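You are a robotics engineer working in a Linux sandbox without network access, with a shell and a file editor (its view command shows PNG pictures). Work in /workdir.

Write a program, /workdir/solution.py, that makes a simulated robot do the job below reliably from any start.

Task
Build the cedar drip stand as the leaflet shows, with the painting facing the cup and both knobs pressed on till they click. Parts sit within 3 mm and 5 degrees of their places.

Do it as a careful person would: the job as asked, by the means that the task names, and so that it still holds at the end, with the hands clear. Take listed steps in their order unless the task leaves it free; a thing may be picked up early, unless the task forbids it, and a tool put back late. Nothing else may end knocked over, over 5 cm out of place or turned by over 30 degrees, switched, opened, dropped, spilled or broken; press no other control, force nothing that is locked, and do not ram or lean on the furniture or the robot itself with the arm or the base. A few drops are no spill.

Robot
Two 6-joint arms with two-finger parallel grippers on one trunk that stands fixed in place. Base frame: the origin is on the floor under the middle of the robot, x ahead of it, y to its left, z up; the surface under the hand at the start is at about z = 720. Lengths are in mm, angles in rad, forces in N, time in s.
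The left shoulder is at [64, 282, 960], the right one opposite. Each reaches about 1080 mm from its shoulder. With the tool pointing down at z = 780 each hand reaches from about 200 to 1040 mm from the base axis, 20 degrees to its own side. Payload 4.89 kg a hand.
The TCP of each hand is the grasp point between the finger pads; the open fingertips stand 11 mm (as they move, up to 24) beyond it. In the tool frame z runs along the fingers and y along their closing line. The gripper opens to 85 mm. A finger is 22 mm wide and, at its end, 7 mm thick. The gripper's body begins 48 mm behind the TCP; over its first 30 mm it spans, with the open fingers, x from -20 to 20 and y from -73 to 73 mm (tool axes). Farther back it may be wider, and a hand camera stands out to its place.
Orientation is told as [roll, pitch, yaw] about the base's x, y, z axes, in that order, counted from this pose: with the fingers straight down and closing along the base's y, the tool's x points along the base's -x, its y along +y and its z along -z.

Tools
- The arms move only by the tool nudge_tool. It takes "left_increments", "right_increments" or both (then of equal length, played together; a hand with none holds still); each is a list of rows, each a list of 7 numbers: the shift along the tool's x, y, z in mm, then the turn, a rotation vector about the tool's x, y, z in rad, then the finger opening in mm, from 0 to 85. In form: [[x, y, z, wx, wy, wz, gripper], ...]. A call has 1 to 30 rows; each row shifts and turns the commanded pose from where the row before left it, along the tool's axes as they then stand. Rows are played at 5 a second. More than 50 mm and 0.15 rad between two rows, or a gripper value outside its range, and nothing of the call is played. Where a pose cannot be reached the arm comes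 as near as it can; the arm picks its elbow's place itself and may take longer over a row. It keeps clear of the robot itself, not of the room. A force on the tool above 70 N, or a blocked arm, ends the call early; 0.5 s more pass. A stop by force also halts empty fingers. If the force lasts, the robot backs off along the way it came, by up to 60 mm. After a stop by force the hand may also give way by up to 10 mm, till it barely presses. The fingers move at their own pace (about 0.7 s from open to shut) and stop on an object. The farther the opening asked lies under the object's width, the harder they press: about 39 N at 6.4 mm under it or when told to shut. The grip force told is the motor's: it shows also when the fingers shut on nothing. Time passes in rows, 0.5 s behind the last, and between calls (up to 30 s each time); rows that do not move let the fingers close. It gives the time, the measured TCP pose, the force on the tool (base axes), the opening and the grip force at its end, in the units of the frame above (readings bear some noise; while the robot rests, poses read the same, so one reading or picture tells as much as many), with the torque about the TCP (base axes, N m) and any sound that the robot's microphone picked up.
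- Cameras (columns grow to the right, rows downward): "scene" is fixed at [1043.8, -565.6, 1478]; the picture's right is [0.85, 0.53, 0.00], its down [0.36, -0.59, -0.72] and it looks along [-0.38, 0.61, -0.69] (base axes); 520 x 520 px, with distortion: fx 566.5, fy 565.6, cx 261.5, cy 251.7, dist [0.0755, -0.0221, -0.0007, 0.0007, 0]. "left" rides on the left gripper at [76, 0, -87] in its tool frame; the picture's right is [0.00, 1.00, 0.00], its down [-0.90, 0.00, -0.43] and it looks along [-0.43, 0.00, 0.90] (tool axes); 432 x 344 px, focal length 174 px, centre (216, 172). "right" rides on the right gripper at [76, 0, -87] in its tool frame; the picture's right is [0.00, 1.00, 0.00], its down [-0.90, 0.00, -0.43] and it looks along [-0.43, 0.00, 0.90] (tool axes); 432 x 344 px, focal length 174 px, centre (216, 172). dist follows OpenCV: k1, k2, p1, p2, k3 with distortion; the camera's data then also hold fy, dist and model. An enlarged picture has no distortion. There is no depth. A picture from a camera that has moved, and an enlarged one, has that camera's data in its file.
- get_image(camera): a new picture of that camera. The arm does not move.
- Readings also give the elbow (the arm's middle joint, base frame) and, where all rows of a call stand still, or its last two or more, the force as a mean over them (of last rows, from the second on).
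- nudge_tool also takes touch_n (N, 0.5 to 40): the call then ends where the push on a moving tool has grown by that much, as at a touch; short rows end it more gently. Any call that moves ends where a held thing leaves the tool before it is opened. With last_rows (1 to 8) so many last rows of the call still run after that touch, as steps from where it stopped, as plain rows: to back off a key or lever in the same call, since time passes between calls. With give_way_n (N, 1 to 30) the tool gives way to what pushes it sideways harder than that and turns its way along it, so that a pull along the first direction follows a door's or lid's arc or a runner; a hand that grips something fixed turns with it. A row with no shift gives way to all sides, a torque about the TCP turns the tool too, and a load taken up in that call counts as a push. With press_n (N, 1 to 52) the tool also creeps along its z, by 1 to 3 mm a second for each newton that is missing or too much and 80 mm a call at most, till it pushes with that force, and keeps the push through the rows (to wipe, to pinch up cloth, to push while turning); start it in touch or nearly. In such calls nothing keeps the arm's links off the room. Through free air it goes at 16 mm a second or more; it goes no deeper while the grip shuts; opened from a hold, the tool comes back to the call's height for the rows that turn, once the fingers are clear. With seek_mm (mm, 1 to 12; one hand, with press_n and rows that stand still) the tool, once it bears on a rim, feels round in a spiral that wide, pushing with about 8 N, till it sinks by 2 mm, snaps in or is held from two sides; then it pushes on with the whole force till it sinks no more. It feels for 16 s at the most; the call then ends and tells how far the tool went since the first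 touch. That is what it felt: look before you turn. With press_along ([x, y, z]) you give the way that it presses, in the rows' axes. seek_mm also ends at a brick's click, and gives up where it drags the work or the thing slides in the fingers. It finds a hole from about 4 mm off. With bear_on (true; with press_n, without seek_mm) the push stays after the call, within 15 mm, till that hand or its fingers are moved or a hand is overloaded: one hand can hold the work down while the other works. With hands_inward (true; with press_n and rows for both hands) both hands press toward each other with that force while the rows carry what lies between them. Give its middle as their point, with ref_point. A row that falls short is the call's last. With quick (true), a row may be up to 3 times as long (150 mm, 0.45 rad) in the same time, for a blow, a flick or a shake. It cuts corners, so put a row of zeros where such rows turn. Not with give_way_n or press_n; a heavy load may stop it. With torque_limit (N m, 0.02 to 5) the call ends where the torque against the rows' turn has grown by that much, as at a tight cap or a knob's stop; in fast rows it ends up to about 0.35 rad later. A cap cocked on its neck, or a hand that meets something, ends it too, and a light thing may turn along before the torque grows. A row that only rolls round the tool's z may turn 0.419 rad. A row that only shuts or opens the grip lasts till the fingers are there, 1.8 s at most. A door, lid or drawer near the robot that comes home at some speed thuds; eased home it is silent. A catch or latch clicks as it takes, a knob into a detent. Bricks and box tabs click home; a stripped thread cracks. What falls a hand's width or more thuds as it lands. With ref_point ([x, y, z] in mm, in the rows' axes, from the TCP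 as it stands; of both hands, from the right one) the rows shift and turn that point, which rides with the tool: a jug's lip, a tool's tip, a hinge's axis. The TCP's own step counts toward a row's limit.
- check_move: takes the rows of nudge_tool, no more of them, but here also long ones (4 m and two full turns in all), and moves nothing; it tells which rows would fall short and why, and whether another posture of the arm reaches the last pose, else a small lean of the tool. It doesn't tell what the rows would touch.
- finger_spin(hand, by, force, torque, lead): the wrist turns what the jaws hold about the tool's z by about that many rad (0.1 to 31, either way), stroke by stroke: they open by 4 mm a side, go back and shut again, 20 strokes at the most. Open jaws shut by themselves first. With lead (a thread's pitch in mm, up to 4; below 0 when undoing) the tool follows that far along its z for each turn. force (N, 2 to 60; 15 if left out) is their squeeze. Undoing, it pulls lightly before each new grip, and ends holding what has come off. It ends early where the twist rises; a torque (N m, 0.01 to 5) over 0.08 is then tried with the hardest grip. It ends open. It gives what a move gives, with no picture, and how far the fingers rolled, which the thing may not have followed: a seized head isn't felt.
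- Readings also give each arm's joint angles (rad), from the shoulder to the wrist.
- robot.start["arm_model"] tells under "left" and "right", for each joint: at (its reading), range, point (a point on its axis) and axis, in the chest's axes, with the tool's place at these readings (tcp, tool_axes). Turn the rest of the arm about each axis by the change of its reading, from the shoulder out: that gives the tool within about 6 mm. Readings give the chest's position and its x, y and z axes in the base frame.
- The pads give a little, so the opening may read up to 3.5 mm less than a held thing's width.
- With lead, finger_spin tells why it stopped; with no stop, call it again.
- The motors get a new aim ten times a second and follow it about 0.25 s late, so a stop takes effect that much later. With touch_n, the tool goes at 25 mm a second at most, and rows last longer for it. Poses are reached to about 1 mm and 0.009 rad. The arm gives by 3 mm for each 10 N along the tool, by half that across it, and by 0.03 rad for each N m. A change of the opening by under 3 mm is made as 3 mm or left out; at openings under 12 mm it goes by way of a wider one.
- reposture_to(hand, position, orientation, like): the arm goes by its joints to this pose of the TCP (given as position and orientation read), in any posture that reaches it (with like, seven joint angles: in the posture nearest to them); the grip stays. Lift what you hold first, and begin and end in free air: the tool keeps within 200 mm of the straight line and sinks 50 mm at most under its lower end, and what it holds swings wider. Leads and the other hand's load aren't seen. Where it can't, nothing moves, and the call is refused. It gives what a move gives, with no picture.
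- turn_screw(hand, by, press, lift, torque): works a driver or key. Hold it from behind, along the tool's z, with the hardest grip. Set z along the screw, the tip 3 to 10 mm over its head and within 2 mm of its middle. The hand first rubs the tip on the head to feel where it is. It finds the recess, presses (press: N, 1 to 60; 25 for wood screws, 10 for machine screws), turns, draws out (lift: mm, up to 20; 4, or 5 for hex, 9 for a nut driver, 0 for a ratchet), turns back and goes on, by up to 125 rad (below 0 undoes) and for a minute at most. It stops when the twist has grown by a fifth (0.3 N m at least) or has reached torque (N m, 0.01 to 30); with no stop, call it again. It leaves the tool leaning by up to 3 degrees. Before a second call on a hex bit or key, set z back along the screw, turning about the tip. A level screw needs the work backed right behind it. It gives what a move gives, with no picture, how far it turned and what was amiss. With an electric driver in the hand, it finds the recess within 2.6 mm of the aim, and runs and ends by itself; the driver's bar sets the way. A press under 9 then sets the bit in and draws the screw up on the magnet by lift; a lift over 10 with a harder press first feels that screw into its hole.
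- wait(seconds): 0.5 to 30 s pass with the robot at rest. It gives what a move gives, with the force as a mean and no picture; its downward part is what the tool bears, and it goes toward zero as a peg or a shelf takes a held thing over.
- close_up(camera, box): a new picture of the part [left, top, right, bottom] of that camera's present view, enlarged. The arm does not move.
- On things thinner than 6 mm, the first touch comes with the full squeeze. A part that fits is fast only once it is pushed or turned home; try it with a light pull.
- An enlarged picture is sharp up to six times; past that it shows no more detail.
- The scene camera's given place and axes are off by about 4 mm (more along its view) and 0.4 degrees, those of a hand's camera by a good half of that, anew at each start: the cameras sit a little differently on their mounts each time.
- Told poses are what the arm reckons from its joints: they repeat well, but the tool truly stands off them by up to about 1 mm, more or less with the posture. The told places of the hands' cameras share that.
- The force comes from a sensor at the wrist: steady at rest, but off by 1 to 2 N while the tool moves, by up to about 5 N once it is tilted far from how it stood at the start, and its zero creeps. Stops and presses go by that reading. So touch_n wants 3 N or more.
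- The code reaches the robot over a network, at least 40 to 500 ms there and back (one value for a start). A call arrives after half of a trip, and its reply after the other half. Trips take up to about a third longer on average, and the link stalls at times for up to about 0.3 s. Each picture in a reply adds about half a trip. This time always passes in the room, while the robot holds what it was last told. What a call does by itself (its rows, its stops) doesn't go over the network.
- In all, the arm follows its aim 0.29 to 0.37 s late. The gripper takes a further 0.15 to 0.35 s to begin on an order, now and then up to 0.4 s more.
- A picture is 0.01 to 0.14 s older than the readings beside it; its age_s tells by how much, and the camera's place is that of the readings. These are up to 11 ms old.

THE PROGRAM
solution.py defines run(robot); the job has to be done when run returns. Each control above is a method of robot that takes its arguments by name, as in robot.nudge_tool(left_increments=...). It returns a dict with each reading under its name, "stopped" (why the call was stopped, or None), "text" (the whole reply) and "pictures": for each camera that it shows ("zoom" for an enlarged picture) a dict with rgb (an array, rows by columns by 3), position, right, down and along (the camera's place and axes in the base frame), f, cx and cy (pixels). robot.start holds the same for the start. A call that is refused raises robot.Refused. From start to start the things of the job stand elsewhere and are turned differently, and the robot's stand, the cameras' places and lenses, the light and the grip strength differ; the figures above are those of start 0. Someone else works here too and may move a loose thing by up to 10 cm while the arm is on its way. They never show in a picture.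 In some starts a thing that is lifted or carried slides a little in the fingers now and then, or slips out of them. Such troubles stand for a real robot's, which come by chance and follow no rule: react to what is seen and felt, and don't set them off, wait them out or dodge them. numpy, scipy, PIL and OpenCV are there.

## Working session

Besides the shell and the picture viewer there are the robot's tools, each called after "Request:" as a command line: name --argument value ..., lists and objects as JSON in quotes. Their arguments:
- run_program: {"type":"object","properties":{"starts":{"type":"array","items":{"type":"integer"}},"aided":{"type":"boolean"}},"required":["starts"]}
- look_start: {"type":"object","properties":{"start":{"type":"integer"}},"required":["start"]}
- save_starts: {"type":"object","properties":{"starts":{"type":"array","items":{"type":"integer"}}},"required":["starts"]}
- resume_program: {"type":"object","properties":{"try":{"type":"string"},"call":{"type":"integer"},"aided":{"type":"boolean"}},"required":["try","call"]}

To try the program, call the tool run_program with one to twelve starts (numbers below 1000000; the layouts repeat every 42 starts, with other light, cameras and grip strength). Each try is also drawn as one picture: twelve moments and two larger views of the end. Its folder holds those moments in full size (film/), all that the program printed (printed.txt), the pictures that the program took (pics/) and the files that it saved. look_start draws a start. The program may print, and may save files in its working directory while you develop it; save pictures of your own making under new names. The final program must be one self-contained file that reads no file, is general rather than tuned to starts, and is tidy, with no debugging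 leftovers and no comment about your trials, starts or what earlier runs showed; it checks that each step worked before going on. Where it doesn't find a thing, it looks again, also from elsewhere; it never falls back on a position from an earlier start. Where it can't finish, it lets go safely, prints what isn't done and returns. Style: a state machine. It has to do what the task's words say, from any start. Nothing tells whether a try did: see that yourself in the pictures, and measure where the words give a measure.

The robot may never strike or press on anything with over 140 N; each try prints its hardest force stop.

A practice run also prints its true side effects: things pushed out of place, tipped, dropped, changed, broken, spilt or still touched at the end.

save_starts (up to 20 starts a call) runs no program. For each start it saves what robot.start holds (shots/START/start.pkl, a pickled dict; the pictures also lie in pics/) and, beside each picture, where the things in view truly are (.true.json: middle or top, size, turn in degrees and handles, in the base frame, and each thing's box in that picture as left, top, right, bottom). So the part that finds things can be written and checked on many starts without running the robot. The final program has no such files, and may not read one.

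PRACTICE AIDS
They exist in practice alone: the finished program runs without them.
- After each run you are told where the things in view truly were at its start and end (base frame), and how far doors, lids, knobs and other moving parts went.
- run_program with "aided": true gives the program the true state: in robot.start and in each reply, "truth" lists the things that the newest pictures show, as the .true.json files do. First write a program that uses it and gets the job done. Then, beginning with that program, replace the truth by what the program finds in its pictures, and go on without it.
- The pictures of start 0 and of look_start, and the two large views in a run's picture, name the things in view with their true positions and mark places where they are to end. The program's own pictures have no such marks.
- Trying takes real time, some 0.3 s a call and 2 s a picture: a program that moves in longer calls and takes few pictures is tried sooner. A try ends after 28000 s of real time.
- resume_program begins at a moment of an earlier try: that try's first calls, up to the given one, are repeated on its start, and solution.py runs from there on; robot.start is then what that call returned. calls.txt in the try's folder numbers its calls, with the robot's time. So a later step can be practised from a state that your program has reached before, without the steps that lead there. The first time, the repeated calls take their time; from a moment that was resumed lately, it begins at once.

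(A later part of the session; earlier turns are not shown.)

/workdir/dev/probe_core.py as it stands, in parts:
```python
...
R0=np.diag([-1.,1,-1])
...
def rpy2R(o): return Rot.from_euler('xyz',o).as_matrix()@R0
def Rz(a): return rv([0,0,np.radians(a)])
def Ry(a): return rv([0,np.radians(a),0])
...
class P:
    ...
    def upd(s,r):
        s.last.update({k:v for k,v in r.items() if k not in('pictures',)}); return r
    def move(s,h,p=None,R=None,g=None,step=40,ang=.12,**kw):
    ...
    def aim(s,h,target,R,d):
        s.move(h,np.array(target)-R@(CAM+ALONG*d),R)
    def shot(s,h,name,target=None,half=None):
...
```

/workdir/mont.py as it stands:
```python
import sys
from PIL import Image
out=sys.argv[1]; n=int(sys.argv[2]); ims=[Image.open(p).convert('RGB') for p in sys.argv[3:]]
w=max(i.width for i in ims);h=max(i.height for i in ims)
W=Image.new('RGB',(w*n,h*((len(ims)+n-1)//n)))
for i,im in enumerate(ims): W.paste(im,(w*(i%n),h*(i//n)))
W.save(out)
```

View /workdir/pics/m.png

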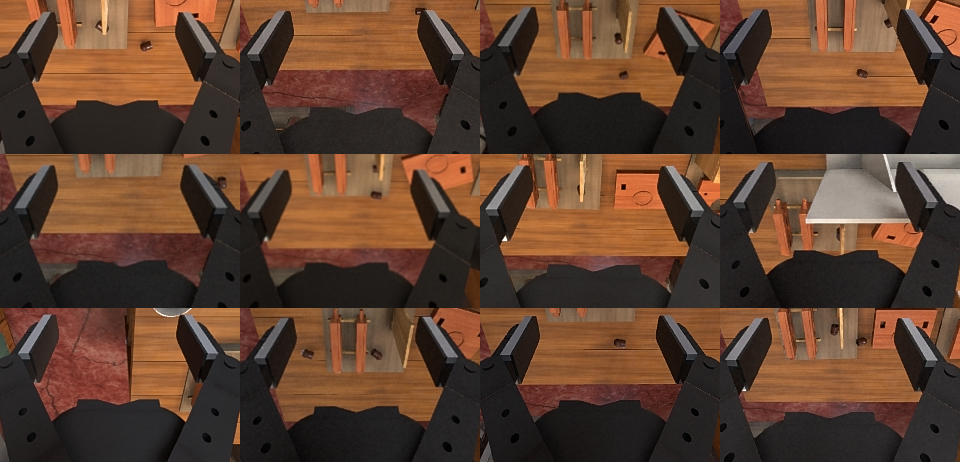

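```bash
cd /workdir; cat > dev/m2.py <<'E'
import pickle,numpy as np,sys,glob
sys.path.insert(0,'dev')
from probe_core import *
np.set_printoptions(suppress=True,precision=2,linewidth=160)
for f in sorted(glob.glob('runs/004_start0/*.pkl')):
    d=pickle.load(open(f,'rb')); st=d['last']; c=d['pic']
    h='left' if f[-6:-4] in('b2','b3','b4','b5','b6','b7') else 'right'
    R=rpy2R(st[h+'_orientation']); p=np.array(st[h+'_position'])
    C=R.T@np.array([c['right'],c['down'],c['along']]).T
    a=np.arctan2(.43,.903)
    N=np.array([[0,1,0],[-np.cos(a),0,-np.sin(a)],[-np.sin(a),0,np.cos(a)]]).T
    print(f[-6:-4],h,p,R.T@(c['position']-p),np.degrees(Rot.from_matrix(N.T@C).as_rotvec()),c['f'],c['cx'],c['cy'],c['rgb'].shape,st[h+'_joint angles'])
print(d['last']['text'])
E
python3 dev/m2.py
```

```text
a0 right [ 726.  -259.7  894.9] [ 74.7    0.18 -86.53] [0.01 0.09 0.04] 174.5 216.0 172.0 (344, 432, 3) [0.035, 0.801, 0.0, 1.025, 1.384, 1.559, 0.033]
a1 right [ 726.  -259.7  894.9] [ 74.84   0.08 -86.58] [-0.06  0.1   0.06] 397.6 216.0 171.9 (344, 432, 3) [0.035, 0.801, 0.0, 1.025, 1.384, 1.559, 0.033]
a2 right [ 811.4 -259.6  865. ] [ 74.79   0.27 -86.49] [-0.03  0.02  0.  ] 786.1 217.1 173.1 (344, 432, 3) [0.031, 1.098, 0.0, 0.543, 1.197, 1.559, 0.03]
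a3 right [ 640.4 -260.9  864.8] [ 74.69  -0.33 -87.46] [-0.03  0.29  0.04] 785.2 213.3 169.8 (344, 432, 3) [0.037, 0.627, 0.0, 1.415, 1.602, 1.553, 0.033]
a4 right [ 554.3 -260.6  858.2] [ 75.12   0.3  -86.61] [ 0.07 -0.01  0.09] 862.5 214.3 170.0 (344, 432, 3) [0.059, 0.241, 0.0, 2.286, 2.875, 1.59, 0.056]
a5 right [ 694.8 -355.8  852.6] [ 75.85  -0.74 -86.23] [-0.09 -0.08  0.05] 378.8 216.9 172.2 (344, 432, 3) [-0.274, 0.531, 0.0, 1.705, 2.107, 1.147, -1.873]
a6 right [ 694.8 -355.8  852.6] [ 75.63  -0.64 -86.46] [-0.06 -0.11  0.08] 1047.0 624.6 171.1 (344, 432, 3) [-0.274, 0.531, 0.0, 1.705, 2.107, 1.147, -1.873]
a7 right [ 694.8 -355.8  852.6] [ 75.63  -0.64 -86.46] [-0.05 -0.12  0.09] 1047.0 -187.2 173.5 (344, 432, 3) [-0.274, 0.531, 0.0, 1.705, 2.107, 1.147, -1.873]
a8 right [ 714.8 -134.2  878.3] [ 76.27   0.27 -86.87] [0.11 0.03 0.02] 448.2 251.4 172.6 (344, 432, 3) [0.36, 0.754, 0.0, 1.23, 1.824, 1.984, 1.965]
a9 right [ 714.8 -134.2  878.3] [ 76.     0.47 -86.97] [0.2  0.   0.05] 1047.0 -43.8 175.3 (344, 432, 3) [0.36, 0.754, 0.0, 1.23, 1.824, 1.984, 1.965]
b0 right [ 823.5 -253.6  849.3] [ 76.59   0.32 -86.09] [ 0.07 -0.13 -0.03] 790.9 215.8 174.0 (344, 432, 3) [0.052, 0.983, 0.0, 0.812, 1.539, 1.606, 3.025]
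b1 right [690.9  38.5 892.9] [ 74.08  -0.17 -86.93] [0.04 0.12 0.01] 467.9 216.8 170.8 (344, 432, 3) [0.403, 1.065, 0.0, 0.543, 1.199, 1.403, 0.367]
b2 left [786. 280. 883.] [ 76.2    0.3  -86.48] [0.08 0.13 0.01] 471.5 215.7 172.7 (344, 432, 3) [0.007, 0.974, 0.0, 0.735, 1.269, 1.567, 0.003]
b3 left [626.1 240.7 938.9] [ 76.88   0.19 -87.38] [0.02 0.04 0.08] 528.3 194.1 172.0 (344, 432, 3) [0.068, 0.539, 0.0, 1.354, 1.45, 1.541, 0.066]
b4 left [531.4 476.7 867.3] [ 76.58  -0.3  -86.46] [-0.05  0.17  0.11] 866.2 216.5 172.7 (344, 432, 3) [-0.333, 0.37, 0.0, 1.826, 1.772, 1.707, -0.307]
b5 left [595.5 367.3 944.2] [ 75.79  -1.13 -87.26] [ 0.01 -0.01  0.06] 704.5 217.2 184.1 (344, 432, 3) [-0.344, 0.197, 0.0, 1.901, 1.943, 1.162, -1.941]
b6 left [595.5 367.3 944.2] [ 75.75  -1.23 -87.35] [ 0.04 -0.02  0.05] 594.0 -97.7 293.2 (344, 432, 3) [-0.344, 0.197, 0.0, 1.901, 1.943, 1.162, -1.941]
b7 left [595.5 367.3 944.2] [ 75.71  -1.13 -87.44] [ 0.05 -0.02  0.06] 1045.8 168.1 -239.1 (344, 432, 3) [-0.344, 0.197, 0.0, 1.901, 1.943, 1.162, -1.941]
clock: 58.8
left_position: [595.5, 367.3, 944.2]
left_orientation: [-0.004, -0.435, -1.564]
left_ft_force: [-0.6, 0.7, 0.4]
left_ft_torque: [-0.09, -0.05, 0.02]
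left_opening: 85.2
left_finger_force: 0.1
left_joint angles: [-0.344, 0.197, 0.0, 1.901, 1.943, 1.162, -1.941]
left_elbow: [141.0, 442.1, 1377.1]
right_position: [700.2, -300.5, 999.0]
right_orientation: [-0.001, 0.005, 0.0]
right_ft_force: [-0.2, -0.1, 0.0]
right_ft_torque: [0.0, -0.02, 0.01]
right_opening: 85.2
right_finger_force: 0.0
right_joint angles: [-0.021, 0.393, 0.0, 1.464, 1.852, 1.573, -0.021]
right_elbow: [223.0, -417.0, 1352.9]
left joints allow a turn about the tool's z of: [1.047, -4.887]
chest position: [-0.1, -0.2, 959.9]
chest axes: [[1.0, 0.0, 0.0], [0.0, 1.0, 0.0], [0.0, 0.0, 1.0]]
```

```bash
cd /workdir; cat dev/probe_core.py - > solution.py <<'E'
def run(robot):
    p=P(robot)
    h='right'
    # hand pictures
    p.move('left',[750,200,1000],R0,g=40)
    R=Rz(90)@Ry(-64.6)@R0
    p.move(h,[750,-250,1000],Rz(90)@R0)
    p.aim(h,[730,200,1090],R,420)
    p.shot(h,'h0',[730,200,1090],190)
    p.shot(h,'h1',[730,200,1040],100)
    p.shot('scene','h2',[730,200,1090],150)
    p.move('left',None,Rz(90)@R0)
    p.shot(h,'h3',[730,200,1090],190)
    p.shot(h,'h4',[750,200,1040],100)
    p.move('left',None,Rz(-90)@R0,g=0)
    p.shot(h,'h5',[750,200,1040],100)
    p.move('left',[600,420,1020],R0,g=85)
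    p.move(h,[750,-250,1000],Rz(90)@R0)
    p.move(h,[780,80,900],R0)
    for g in (85,62,40,25,0):
        p.move(h,[780,80,760],R0,g=g)
        r=p.move(h,[780,80,720],R0,touch_n=3,step=4)
        r=p.upd(robot.wait(seconds=.5)); print('   rest',r['right_position'],r['right_ft_force'])
        p.move(h,[780,80,760],R0)
    for i in range(4):
        p.move(h,[780,80,800],R0,g=72)
        r=p.upd(robot.wait(seconds=1)); print('   rest',r['right_position'],r['right_orientation'])
    for d in (.3,.3,.3,-.3,-.3,1,1,-2):
        r=p.upd(robot.nudge_tool(right_increments=[[0,d,0,0,0,0,72]])); print(d,r['right_position'],r['right_orientation'])
    c=np.array([661,38,0])+Rz(7)@[0,-24,0]
    p.move(h,c+[0,0,800],R0,g=72)
    r=p.move(h,c+[0,0,750],R0,touch_n=3,step=4)
    z=r['right_position'][2]
    p.move(h,c+[0,0,z+4],R0)
    r=p.upd(robot.nudge_tool(right_increments=[[0,0,0,0,0,0,50]]*4)); print(r['text']); p.g[h]=50
    p.move(h,c+[0,0,z+24],R0,step=5)
    r=p.upd(robot.wait(seconds=1)); print(r['text'])
    p.shot('scene','h6',c+[0,0,740],110)
    p.move(h,c+[60,20,z+24],Rz(60)@R0,step=10,ang=.08)
    p.shot('scene','h7',c+[60,20,740],110)
    p.move(h,c+[60,20,z-3],Rz(60)@R0,step=4,touch_n=4)
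    p.move(h,None,g=75)
    p.move(h,c+[60,20,900])
E
```

```text
(no output)
```

Request:
run_program --starts '[0]'

```text
start 0: the program ran to its end; ended at 100 s after 62 calls; force stops 0; side effects: none; picture: runs/005_start0/film.png
truly, at the start (base frame, mm): cedar stand base middle [661.0, 38.0, 732.0], turned 7.0 degrees; grooved post middle [695.0, -292.0, 756.0], turned 90.0 degrees; grooved post middle [695.0, -229.0, 756.0], turned 90.0 degrees; painted panel middle [625.0, -140.0, 788.0], turned 180.0 degrees; little blue cup middle [500.0, 476.0, 749.0], turned 136.0 degrees; cedar top board middle [755.0, 280.0, 747.0], turned 90.0 degrees; new coffee sock middle [595.0, 241.0, 786.0], turned 180.0 degrees; dark knob middle [755.0, -152.0, 740.0], turned -129.0 degrees; dark knob middle [826.0, -40.0, 732.0], turned 36.0 degrees; drip stand leaflet middle [434.0, 35.0, 853.0], turned 90.0 degrees; sock board middle [685.0, 280.0, 769.0], turned 90.0 degrees; post board middle [685.0, -210.0, 735.0], turned 90.0 degrees; white collecting cup middle [385.0, -445.0, 745.0], turned 90.0 degrees
truly, at the end (base frame, mm): cedar stand base middle [702.0, 46.0, 732.0], turned 60.0 degrees; grooved post middle [695.0, -292.0, 756.0], turned 90.0 degrees; grooved post middle [695.0, -229.0, 756.0], turned 90.0 degrees; painted panel middle [625.0, -140.0, 788.0], turned 180.0 degrees; little blue cup middle [500.0, 476.0, 749.0], turned 136.0 degrees; cedar top board middle [755.0, 280.0, 747.0], turned 90.0 degrees; new coffee sock middle [595.0, 241.0, 786.0], turned 180.0 degrees; dark knob middle [755.0, -152.0, 740.0], turned -129.0 degrees; dark knob middle [826.0, -40.0, 732.0], turned 36.0 degrees; sock board middle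 [685.0, 280.0, 769.0], turned 90.0 degrees; drip stand leaflet middle [434.0, 35.0, 853.0], turned 90.0 degrees; post board middle [685.0, -210.0, 735.0], turned 90.0 degrees; corn mill crank middle [890.0, 729.0, 905.0], turned to -0.0 degrees (shut 0.0, open 360.0)
truly, parts that move: corn mill crank turns from 0 (shut) to 360 (open) degrees: -0 at the start, -0 to -0 on the way, -0 at the end
, as far along as the tool got
right -> [663.9  14.2 750. ] err [-0.6  0.   6. ] [0. 0. 0.] F [0.3, -0.9, 1.4] g 72.0 0.5 []
right -> [663.9  14.2 760. ] err [ 0.9 -0.2 -0.2] [0. 0. 0.] F [-0.8, -0.4, -0.7] g 72.0 0.1 []
clock: 87.0
left_position: [600.3, 419.4, 1020.1]
left_orientation: [0.0, 0.0, 0.002]
left_ft_force: [-0.5, -0.4, 0.3]
left_mean force: [-0.45, -0.07, 0.34]
left_ft_torque: [0.05, -0.05, -0.01]
left_opening: 85.2
left_finger_force: 0.0
left_joint angles: [-0.25, 0.119, 0.0, 1.763, 1.881, 1.573, -0.246]
left_elbow: [110.0, 426.0, 1382.0]
right_position: [664.7, 14.0, 759.9]
right_orientation: [0.0, 0.0, 0.002]
right_ft_force: [-0.9, -0.1, -0.4]
right_mean force: [-0.62, -0.69, -0.19]
right_ft_torque: [0.05, -0.09, 0.05]
right_opening: 60.9
right_finger_force: 38.6
right_joint angles: [0.442, 0.853, 0.0, 1.368, 2.22, 1.571, 0.44]
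right_elbow: [346.0, -277.0, 1240.0]
right joints allow a turn about the tool's z of: [2.618, -3.491]
chest position: [-0.1, -0.2, 959.9]
chest axes: [[1.0, 0.0, 0.0], [0.0, 1.0, 0.0], [0.0, 0.0, 1.0]]
right -> [663.9  14.2 780. ] err [ 0.1 -0.1 -0.1] [-0.11  0.    0.  ] F [0.2, 0.2, -3.7] g 60.3 38.3 []
clock: 90.4
left_position: [600.3, 419.5, 1020.1]
left_orientation: [0.0, 0.0, 0.002]
left_ft_force: [-0.6, 0.3, 0.3]
left_mean force: [-0.44, -0.06, 0.35]
left_ft_torque: [-0.05, -0.05, -0.02]
left_opening: 85.2
left_finger_force: 0.0
left_joint angles: [-0.25, 0.119, 0.0, 1.763, 1.881, 1.573, -0.246]
left_elbow: [110.0, 426.0, 1382.0]
right_position: [664.0, 14.1, 779.9]
right_orientation: [-0.002, 0.0, 0.0]
right_ft_force: [0.1, -0.2, -3.7]
right_mean force: [0.1, 0.06, -3.66]
right_ft_torque: [-0.04, 0.0, 0.0]
right_opening: 60.3
right_finger_force: 38.8
right_joint angles: [0.443, 0.824, 0.0, 1.363, 2.185, 1.573, 0.443]
right_elbow: [339.1, -279.9, 1249.0]
chest position: [0.0, -0.2, 959.9]
chest axes: [[1.0, 0.0, -0.0001], [0.0, 1.0, 0.0], [0.0001, 0.0, 1.0]]
right -> [723.9  34.2 780. ] err [-0.  -0.2 -0.4] [-0.1   0.06 -0.18] F [-0.7, 0.4, -2.7] g 60.3 38.0 []
STOP stopped in row 7 (right hand): the force on the tool changed by as much as was asked; the commanded pose now lies on the row's line, as far along as the tool got
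right -> [723.9  34.2 753. ] err [-0.  -0.4  8. ] [-0.06 -0.1   0.22] F [0.3, -0.3, -2.2] g 58.8 32.7 []
right -> [723.9  33.8 761. ] err [0.  0.  0.1] [0. 0. 0.] F [0.2, 0.0, 0.5] g 75.6 0.1 []
right -> [723.9  34.2 900. ] err [-0.3  0.3 -0.4] [0. 0. 0.] F [0.2, 0.2, -0.6] g 75.6 0.1 []
```

```bash
cd /workdir; head -62 runs/005_start0/printed.txt | cut -c1-170; python3 mont.py pics/m.png 4 runs/005_start0/h?.png
```

```text
left -> [ 750.  200. 1000.] err [-0.6  1.   0.2] [-0.11 -0.11 -0.  ] F [-0.4, 1.0, 0.1] g 40.5 0.0 []
right -> [ 750. -250. 1000.] err [ 0.3 -0.3 -0.5] [0.34 0.   0.01] F [-0.7, 0.2, -0.1] g 85.2 0.1 []
right -> [ 730.  -108.9 1120.9] err [ 0.4 -0.   0.5] [-0.37 -0.12  0.04] F [2.8, -1.4, 1.4] g 85.2 0.0 []
left -> [ 749.3  201.1 1000.2] err [ 0.8 -0.9 -0.1] [0.11 0.   0.01] F [-0.2, 0.9, 0.1] g 40.5 0.0 []
left -> [ 750.1  200.2 1000.1] err [-0.2  2.4  0.3] [-1.8000e-01  2.0000e-02 -1.0149e+02] F [-0.3, 0.7, -0.2] g 0.0 27.2 []
left -> [ 600.  420. 1020.] err [-0.3  0.  -0.4] [-0.17 -0.06  0.23] F [-0.4, 0.3, -0.1] g 85.2 0.0 []
right -> [ 750. -250. 1000.] err [-0.3  0.7  0.6] [ 0.11  0.11 -0.1 ] F [0.3, 0.2, 0.2] g 85.2 0.0 []
right -> [780.  80. 900.] err [-0.9 -0.4 -0.6] [-0.11  0.11  0.  ] F [0.0, -0.5, 0.0] g 85.2 0.1 []
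right -> [780.  80. 760.] err [0.  0.4 0.2] [0. 0. 0.] F [-0.2, 0.3, 0.1] g 85.2 0.0 []
STOP stopped in row 10 (right hand): the force on the tool changed by as much as was asked; the commanded pose now lies on the row's line, as far along as the tool got
right -> [780.  80. 720.] err [ 0.4  0.3 11.5] [ 0.11 -0.11  0.  ] F [-0.1, -0.2, 0.8] g 85.2 0.3 []
   rest [780.4, 80.4, 731.5] [0.1, 0.0, 0.2]
right -> [780.  80. 760.] err [ 0.   0.1 -0.1] [ 0.   -0.11  0.  ] F [0.2, -0.1, -0.3] g 85.2 0.0 []
right -> [780.  80. 760.] err [ 0.1  0.1 -0.1] [ 0.   -0.11  0.  ] F [0.0, 0.1, -0.4] g 62.4 0.0 []
STOP stopped in row 7 (right hand): the force on the tool changed by as much as was asked; the commanded pose now lies on the row's line, as far along as the tool got
right -> [780.  80. 720.] err [ 0.1  0.2 19. ] [ 0.11 -0.11  0.  ] F [-0.3, -0.9, 1.4] g 62.4 0.3 []
   rest [780.1, 80.3, 739.0] [0.1, -1.0, 0.7]
right -> [780.  80. 760.] err [ 0.7 -0.5 -0.4] [-0.23  0.29  0.  ] F [0.2, 0.1, -0.1] g 62.4 0.0 []
right -> [780.  80. 760.] err [-1.1 -0.2 -0.4] [ 0.11 -0.11  0.  ] F [0.4, 0.3, -0.8] g 40.5 0.0 []
STOP stopped in row 7 (right hand): the force on the tool changed by as much as was asked; the commanded pose now lies on the row's line, as far along as the tool got
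right -> [780.  80. 720.] err [-0.8  0.1 22.9] [ 0.11 -0.11  0.  ] F [0.2, -0.4, 0.9] g 40.5 0.1 []
   rest [779.2, 80.1, 742.9] [-0.3, -0.6, 0.8]
right -> [780.  80. 760.] err [ 0.8  0.  -0.2] [ 0.11 -0.11  0.  ] F [-0.3, -0.6, -0.1] g 40.5 0.0 []
right -> [780.  80. 760.] err [-0.1 -0.2  0.5] [-0.17  0.29  0.  ] F [-0.5, -0.6, -0.6] g 25.2 0.1 []
STOP stopped in row 6 (right hand): the force on the tool changed by as much as was asked; the commanded pose now lies on the row's line, as far along as the tool got
right -> [780.  80. 720.] err [-0.1  0.2 24.4] [-0.11  0.29  0.  ] F [-0.9, -0.4, 1.3] g 25.2 0.0 []
   rest [779.9, 80.2, 744.4] [-0.4, -0.3, 0.4]
right -> [780.  80. 760.] err [-0.3 -0.2 -0.1] [ 0.06 -0.23  0.  ] F [-0.3, 0.2, -0.3] g 25.2 0.1 []
right -> [780.  80. 760.] err [-0.2 -0.1 -0.1] [ 0.06 -0.11  0.  ] F [-0.3, 0.2, -0.3] g 0.0 28.4 []
STOP stopped in row 6 (right hand): the force on the tool changed by as much as was asked; the commanded pose now lies on the row's line, as far along as the tool got
right -> [780.  80. 720.] err [-0.3 -0.1 24.4] [ 0.06 -0.11  0.  ] F [0.3, -0.5, 1.0] g 0.0 28.8 []
   rest [779.7, 79.9, 744.4] [0.4, -0.6, 0.3]
right -> [780.  80. 760.] err [0.2 0.1 0.4] [-0.11  0.29  0.  ] F [-0.9, 0.1, -0.8] g 0.0 29.1 []
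right -> [780.  80. 800.] err [ 0.3  0.1 -0.7] [0. 0. 0.] F [0.3, -0.4, -0.3] g 72.0 0.1 []
   rest [780.2, 80.0, 799.4] [0.0, 0.0, 0.0]
right -> [780.  80. 800.] err [0.3 0.  0.3] [0. 0. 0.] F [0.4, 0.0, -0.8] g 72.0 0.0 []
   rest [780.3, 80.0, 800.3] [0.0, 0.0, 0.0]
right -> [780.  80. 800.] err [0.3 0.  0.3] [0. 0. 0.] F [0.4, 0.1, -0.8] g 72.0 0.1 []
   rest [780.3, 80.0, 800.3] [0.0, 0.0, 0.0]
right -> [780.  80. 800.] err [-0.8 -0.5 -0.8] [0. 0. 0.] F [0.5, -0.3, 0.3] g 72.0 0.1 []
   rest [779.2, 79.5, 799.2] [0.0, 0.0, 0.0]
0.3 [779.7, 80.9, 799.5] [0.0, 0.0, 0.0]
0.3 [779.7, 80.9, 799.4] [0.0, 0.0, 0.0]
0.3 [779.7, 80.9, 799.4] [0.0, 0.0, 0.0]
-0.3 [779.7, 80.9, 799.4] [0.0, 0.0, 0.0]
-0.3 [779.7, 80.9, 799.4] [0.0, 0.0, 0.0]
1 [779.7, 80.9, 799.4] [0.0, 0.0, 0.0]
1 [779.9, 82.9, 799.8] [0.0, 0.0, 0.0]
-2 [779.7, 80.3, 799.3] [0.0, 0.0, 0.0]
right -> [663.9  14.2 800. ] err [-0.4 -0.2  0.5] [ 0.11 -0.17  0.  ] F [0.4, -0.1, 0.2] g 72.0 0.0 []
STOP stopped in row 13 (right hand): the force on the tool changed by as much as was asked; the commanded pose now lies on the row's line, as far along as the tool got
right -> [663.9  14.2 750. ] err [-0.6  0.   6. ] [0. 0. 0.] F [0.3, -0.9, 1.4] g 72.0 0.5 []
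right -> [663.9  14.2 760. ] err [ 0.9 -0.2 -0.2] [0. 0. 0.] F [-0.8, -0.4, -0.7] g 72.0 0.1 []
clock: 87.0
left_position: [600.3, 419.4, 1020.1]
left_orientation: [0.0, 0.0, 0.002]
left_ft_force: [-0.5, -0.4, 0.3]
left_mean force: [-0.45, -0.07, 0.34]
left_ft_torque: [0.05, -0.05, -0.01]
left_opening: 85.2
left_finger_force: 0.0
left_joint angles: [-0.25, 0.119, 0.0, 1.763, 1.881, 1.573, -0.246]
```

View /workdir/pics/m.png

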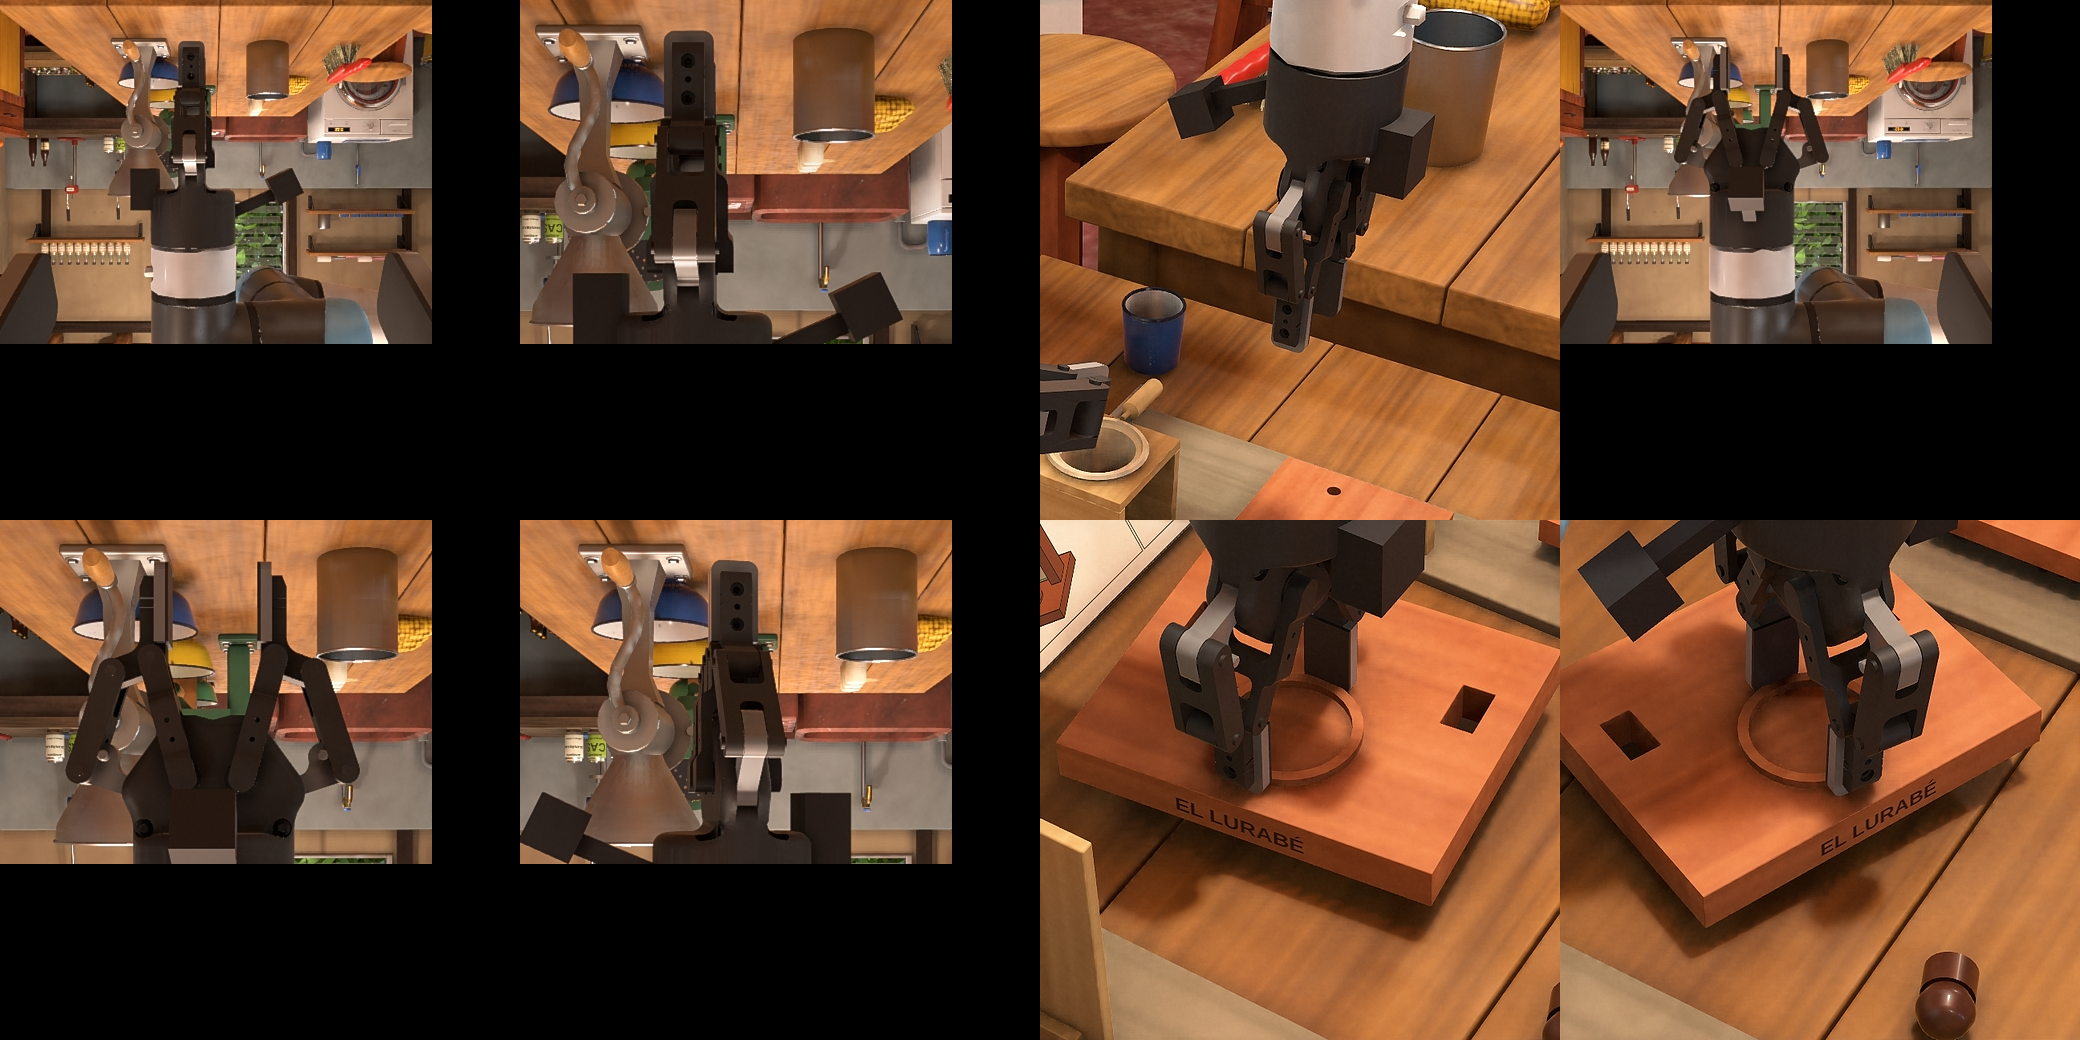

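```bash
cd /workdir; cat > dev/col.py <<'E'
import pickle,numpy as np,sys,json,cv2
np.set_printoptions(suppress=True,precision=2,linewidth=200)
def proj(c,P):
    v=np.array(P,float)-c['position']; x,y,z=v@c['right'],v@c['down'],v@c['along']; x/=z;y/=z
    if 'dist' in c: r2=x*x+y*y; k=1+c['dist'][0]*r2+c['dist'][1]*r2*r2; x*=k;y*=k
    return c['cx']+c['f']*x,c['cy']+c['f']*y
for s in range(0,20):
    st=pickle.load(open(f'shots/{s}/start.pkl','rb'))
    T={}
    for t in json.load(open(f'shots/{s}/pics/000_scene.true.json'))['things']: T.setdefault(t['name'],[]).append(np.array(t['centre']))
    top=T['cedar top board'][0]
    pts=dict(cedar=top+[-40,0,7],table=top+[110,-100,-27],tray=top+[-130,70,-19],knob=T['dark knob'][0],stand=T['new coffee sock'][0]+[38,-55,32])
    for h in('scene','left') if s%2 else ('left',):
        c=st['pictures'][h]; o=[]
        for k,P in pts.items():
            u,v=proj(c,P); u=int(u);v=int(v)
            if 2<u<c['rgb'].shape[1]-3 and 2<v<(200 if h!='scene' else 517):
                m=np.median(c['rgb'][v-1:v+2,u-1:u+2].reshape(-1,3),0)+2
                o.append(f"{k} {m[0]:3.0f} {np.log(m[0]/m[1]):5.2f} {np.log(m[1]/m[2]):5.2f}")
            else: o.append(' '*(len(k)+16))
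        print(f'{s:2}',h[:2],' | '.join(o))
E
python3 dev/col.py
python3 - <<'E'
import numpy as np,cv2
rows=[]
for f in ['shots/1/pics/000_scene.png','shots/2/pics/000_scene.png','shots/7/pics/000_scene.png']:
    im=cv2.GaussianBlur(cv2.imread(f).astype(np.float32),(0,0),.8)+4
    B,G,R=np.log(im).transpose(2,0,1)
    a=R-G;b=G-B
    rows.append(np.vstack([np.clip(a*250,0,255),np.clip(128+(a-.7*b)*300,0,255)]))
cv2.imwrite('pics/m.png',np.hstack(rows).astype(np.uint8))
E
```

```text
 0 le cedar 228  0.58  0.42 |                       | tray 137  0.30  0.32 | knob  93  0.49  0.33 | stand 241  0.25  0.43
 1 sc cedar 213  0.66  0.47 | table 168  0.49  0.54 | tray 163  0.22  0.24 | knob  85  0.51  0.17 | stand 214  0.32  0.45
 1 le cedar 178  0.58  0.37 |                       | tray 136  0.19  0.25 | knob  60  0.63  0.33 | stand 195  0.28  0.43
 2 le                       |                       | tray 187  0.22  0.34 |                      |                      
 3 sc cedar 193  0.62  0.49 | table 156  0.42  0.54 | tray 151  0.15  0.21 | knob  97  0.36  0.16 | stand 212  0.24  0.40
 3 le                       |                       | tray 177  0.19  0.25 |                      |                      
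 4 le                       |                       | tray 169  0.20  0.28 |                      | stand 239  0.31  0.46
 5 sc cedar 218  0.64  0.47 | table 185  0.45  0.54 | tray 179  0.22  0.28 | knob  83  0.51  0.25 | stand 240  0.32  0.50
 5 le cedar 210  0.61  0.46 |                       | tray 163  0.19  0.27 | knob  67  0.59  0.48 | stand 241  0.28  0.46
 6 le                       |                       | tray 116  0.12  0.25 |                      | stand 166  0.21  0.44
 7 sc cedar 187  0.63  0.48 | table 155  0.46  0.49 | tray 135  0.20  0.26 | knob  63  0.62  0.35 | stand 190  0.30  0.46
 7 le                       |                       |                      |                      |                      
 8 le cedar 217  0.62  0.47 |                       | tray 167  0.20  0.29 |                      | stand 240  0.28  0.47
 9 sc cedar 184  0.60  0.46 | table 149  0.42  0.51 | tray 130  0.18  0.21 | knob  69  0.47  0.23 | stand 153  0.34  0.52
 9 le cedar 184  0.59  0.44 |                       | tray 131  0.17  0.23 |                      | stand 199  0.28  0.48
10 le                       |                       | tray 145  0.25  0.28 |                      | stand 209  0.34  0.49
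11 sc cedar 192  0.58  0.41 | table 142  0.43  0.44 | tray 153  0.16  0.21 | knob  73  0.40  0.18 | stand 188  0.29  0.43
11 le cedar 163  0.62  0.37 |                       | tray 133  0.21  0.19 |                      | stand 183  0.27  0.40
12 le                       |                       | tray  98  0.17  0.23 |                      |                      
13 sc cedar 239  0.60  0.53 | table 213  0.41  0.59 | tray 194  0.17  0.26 | knob  88  0.38  0.22 | stand 257  0.21  0.46
13 le cedar 216  0.55  0.46 |                       | tray 182  0.16  0.26 |                      | stand 230  0.24  0.43
14 le                       |                       | tray 156  0.25  0.32 |                      |                      
15 sc cedar 195  0.65  0.53 | table 160  0.48  0.61 | tray  32  0.17 -0.14 | knob  58  0.53  0.31 | stand 202  0.29  0.48
15 le                       |                       | tray  98  0.10 -0.03 |                      | stand 226  0.29  0.47
16 le                       |                       |                      |                      |                      
17 sc cedar 210  0.64  0.50 | table 157  0.52  0.66 | tray 160  0.22  0.31 | knob  77  0.58  0.47 | stand 229  0.19  0.28
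17 le cedar 202  0.64  0.53 |                       | tray 153  0.23  0.32 | knob  65  0.59  0.49 | stand 219  0.31  0.51
18 le cedar 202  0.64  0.49 |                       | tray 155  0.22  0.28 | knob  55  0.68  0.50 | stand 224  0.31  0.47
19 sc cedar 197  0.65  0.48 | table 164  0.47  0.56 | tray 156  0.18  0.23 | knob  72  0.36  0.15 | stand 210  0.32  0.52
19 le cedar 189  0.62  0.47 |                       | tray 146  0.18  0.26 | knob  80  0.51  0.29 | stand 211  0.31  0.48
```

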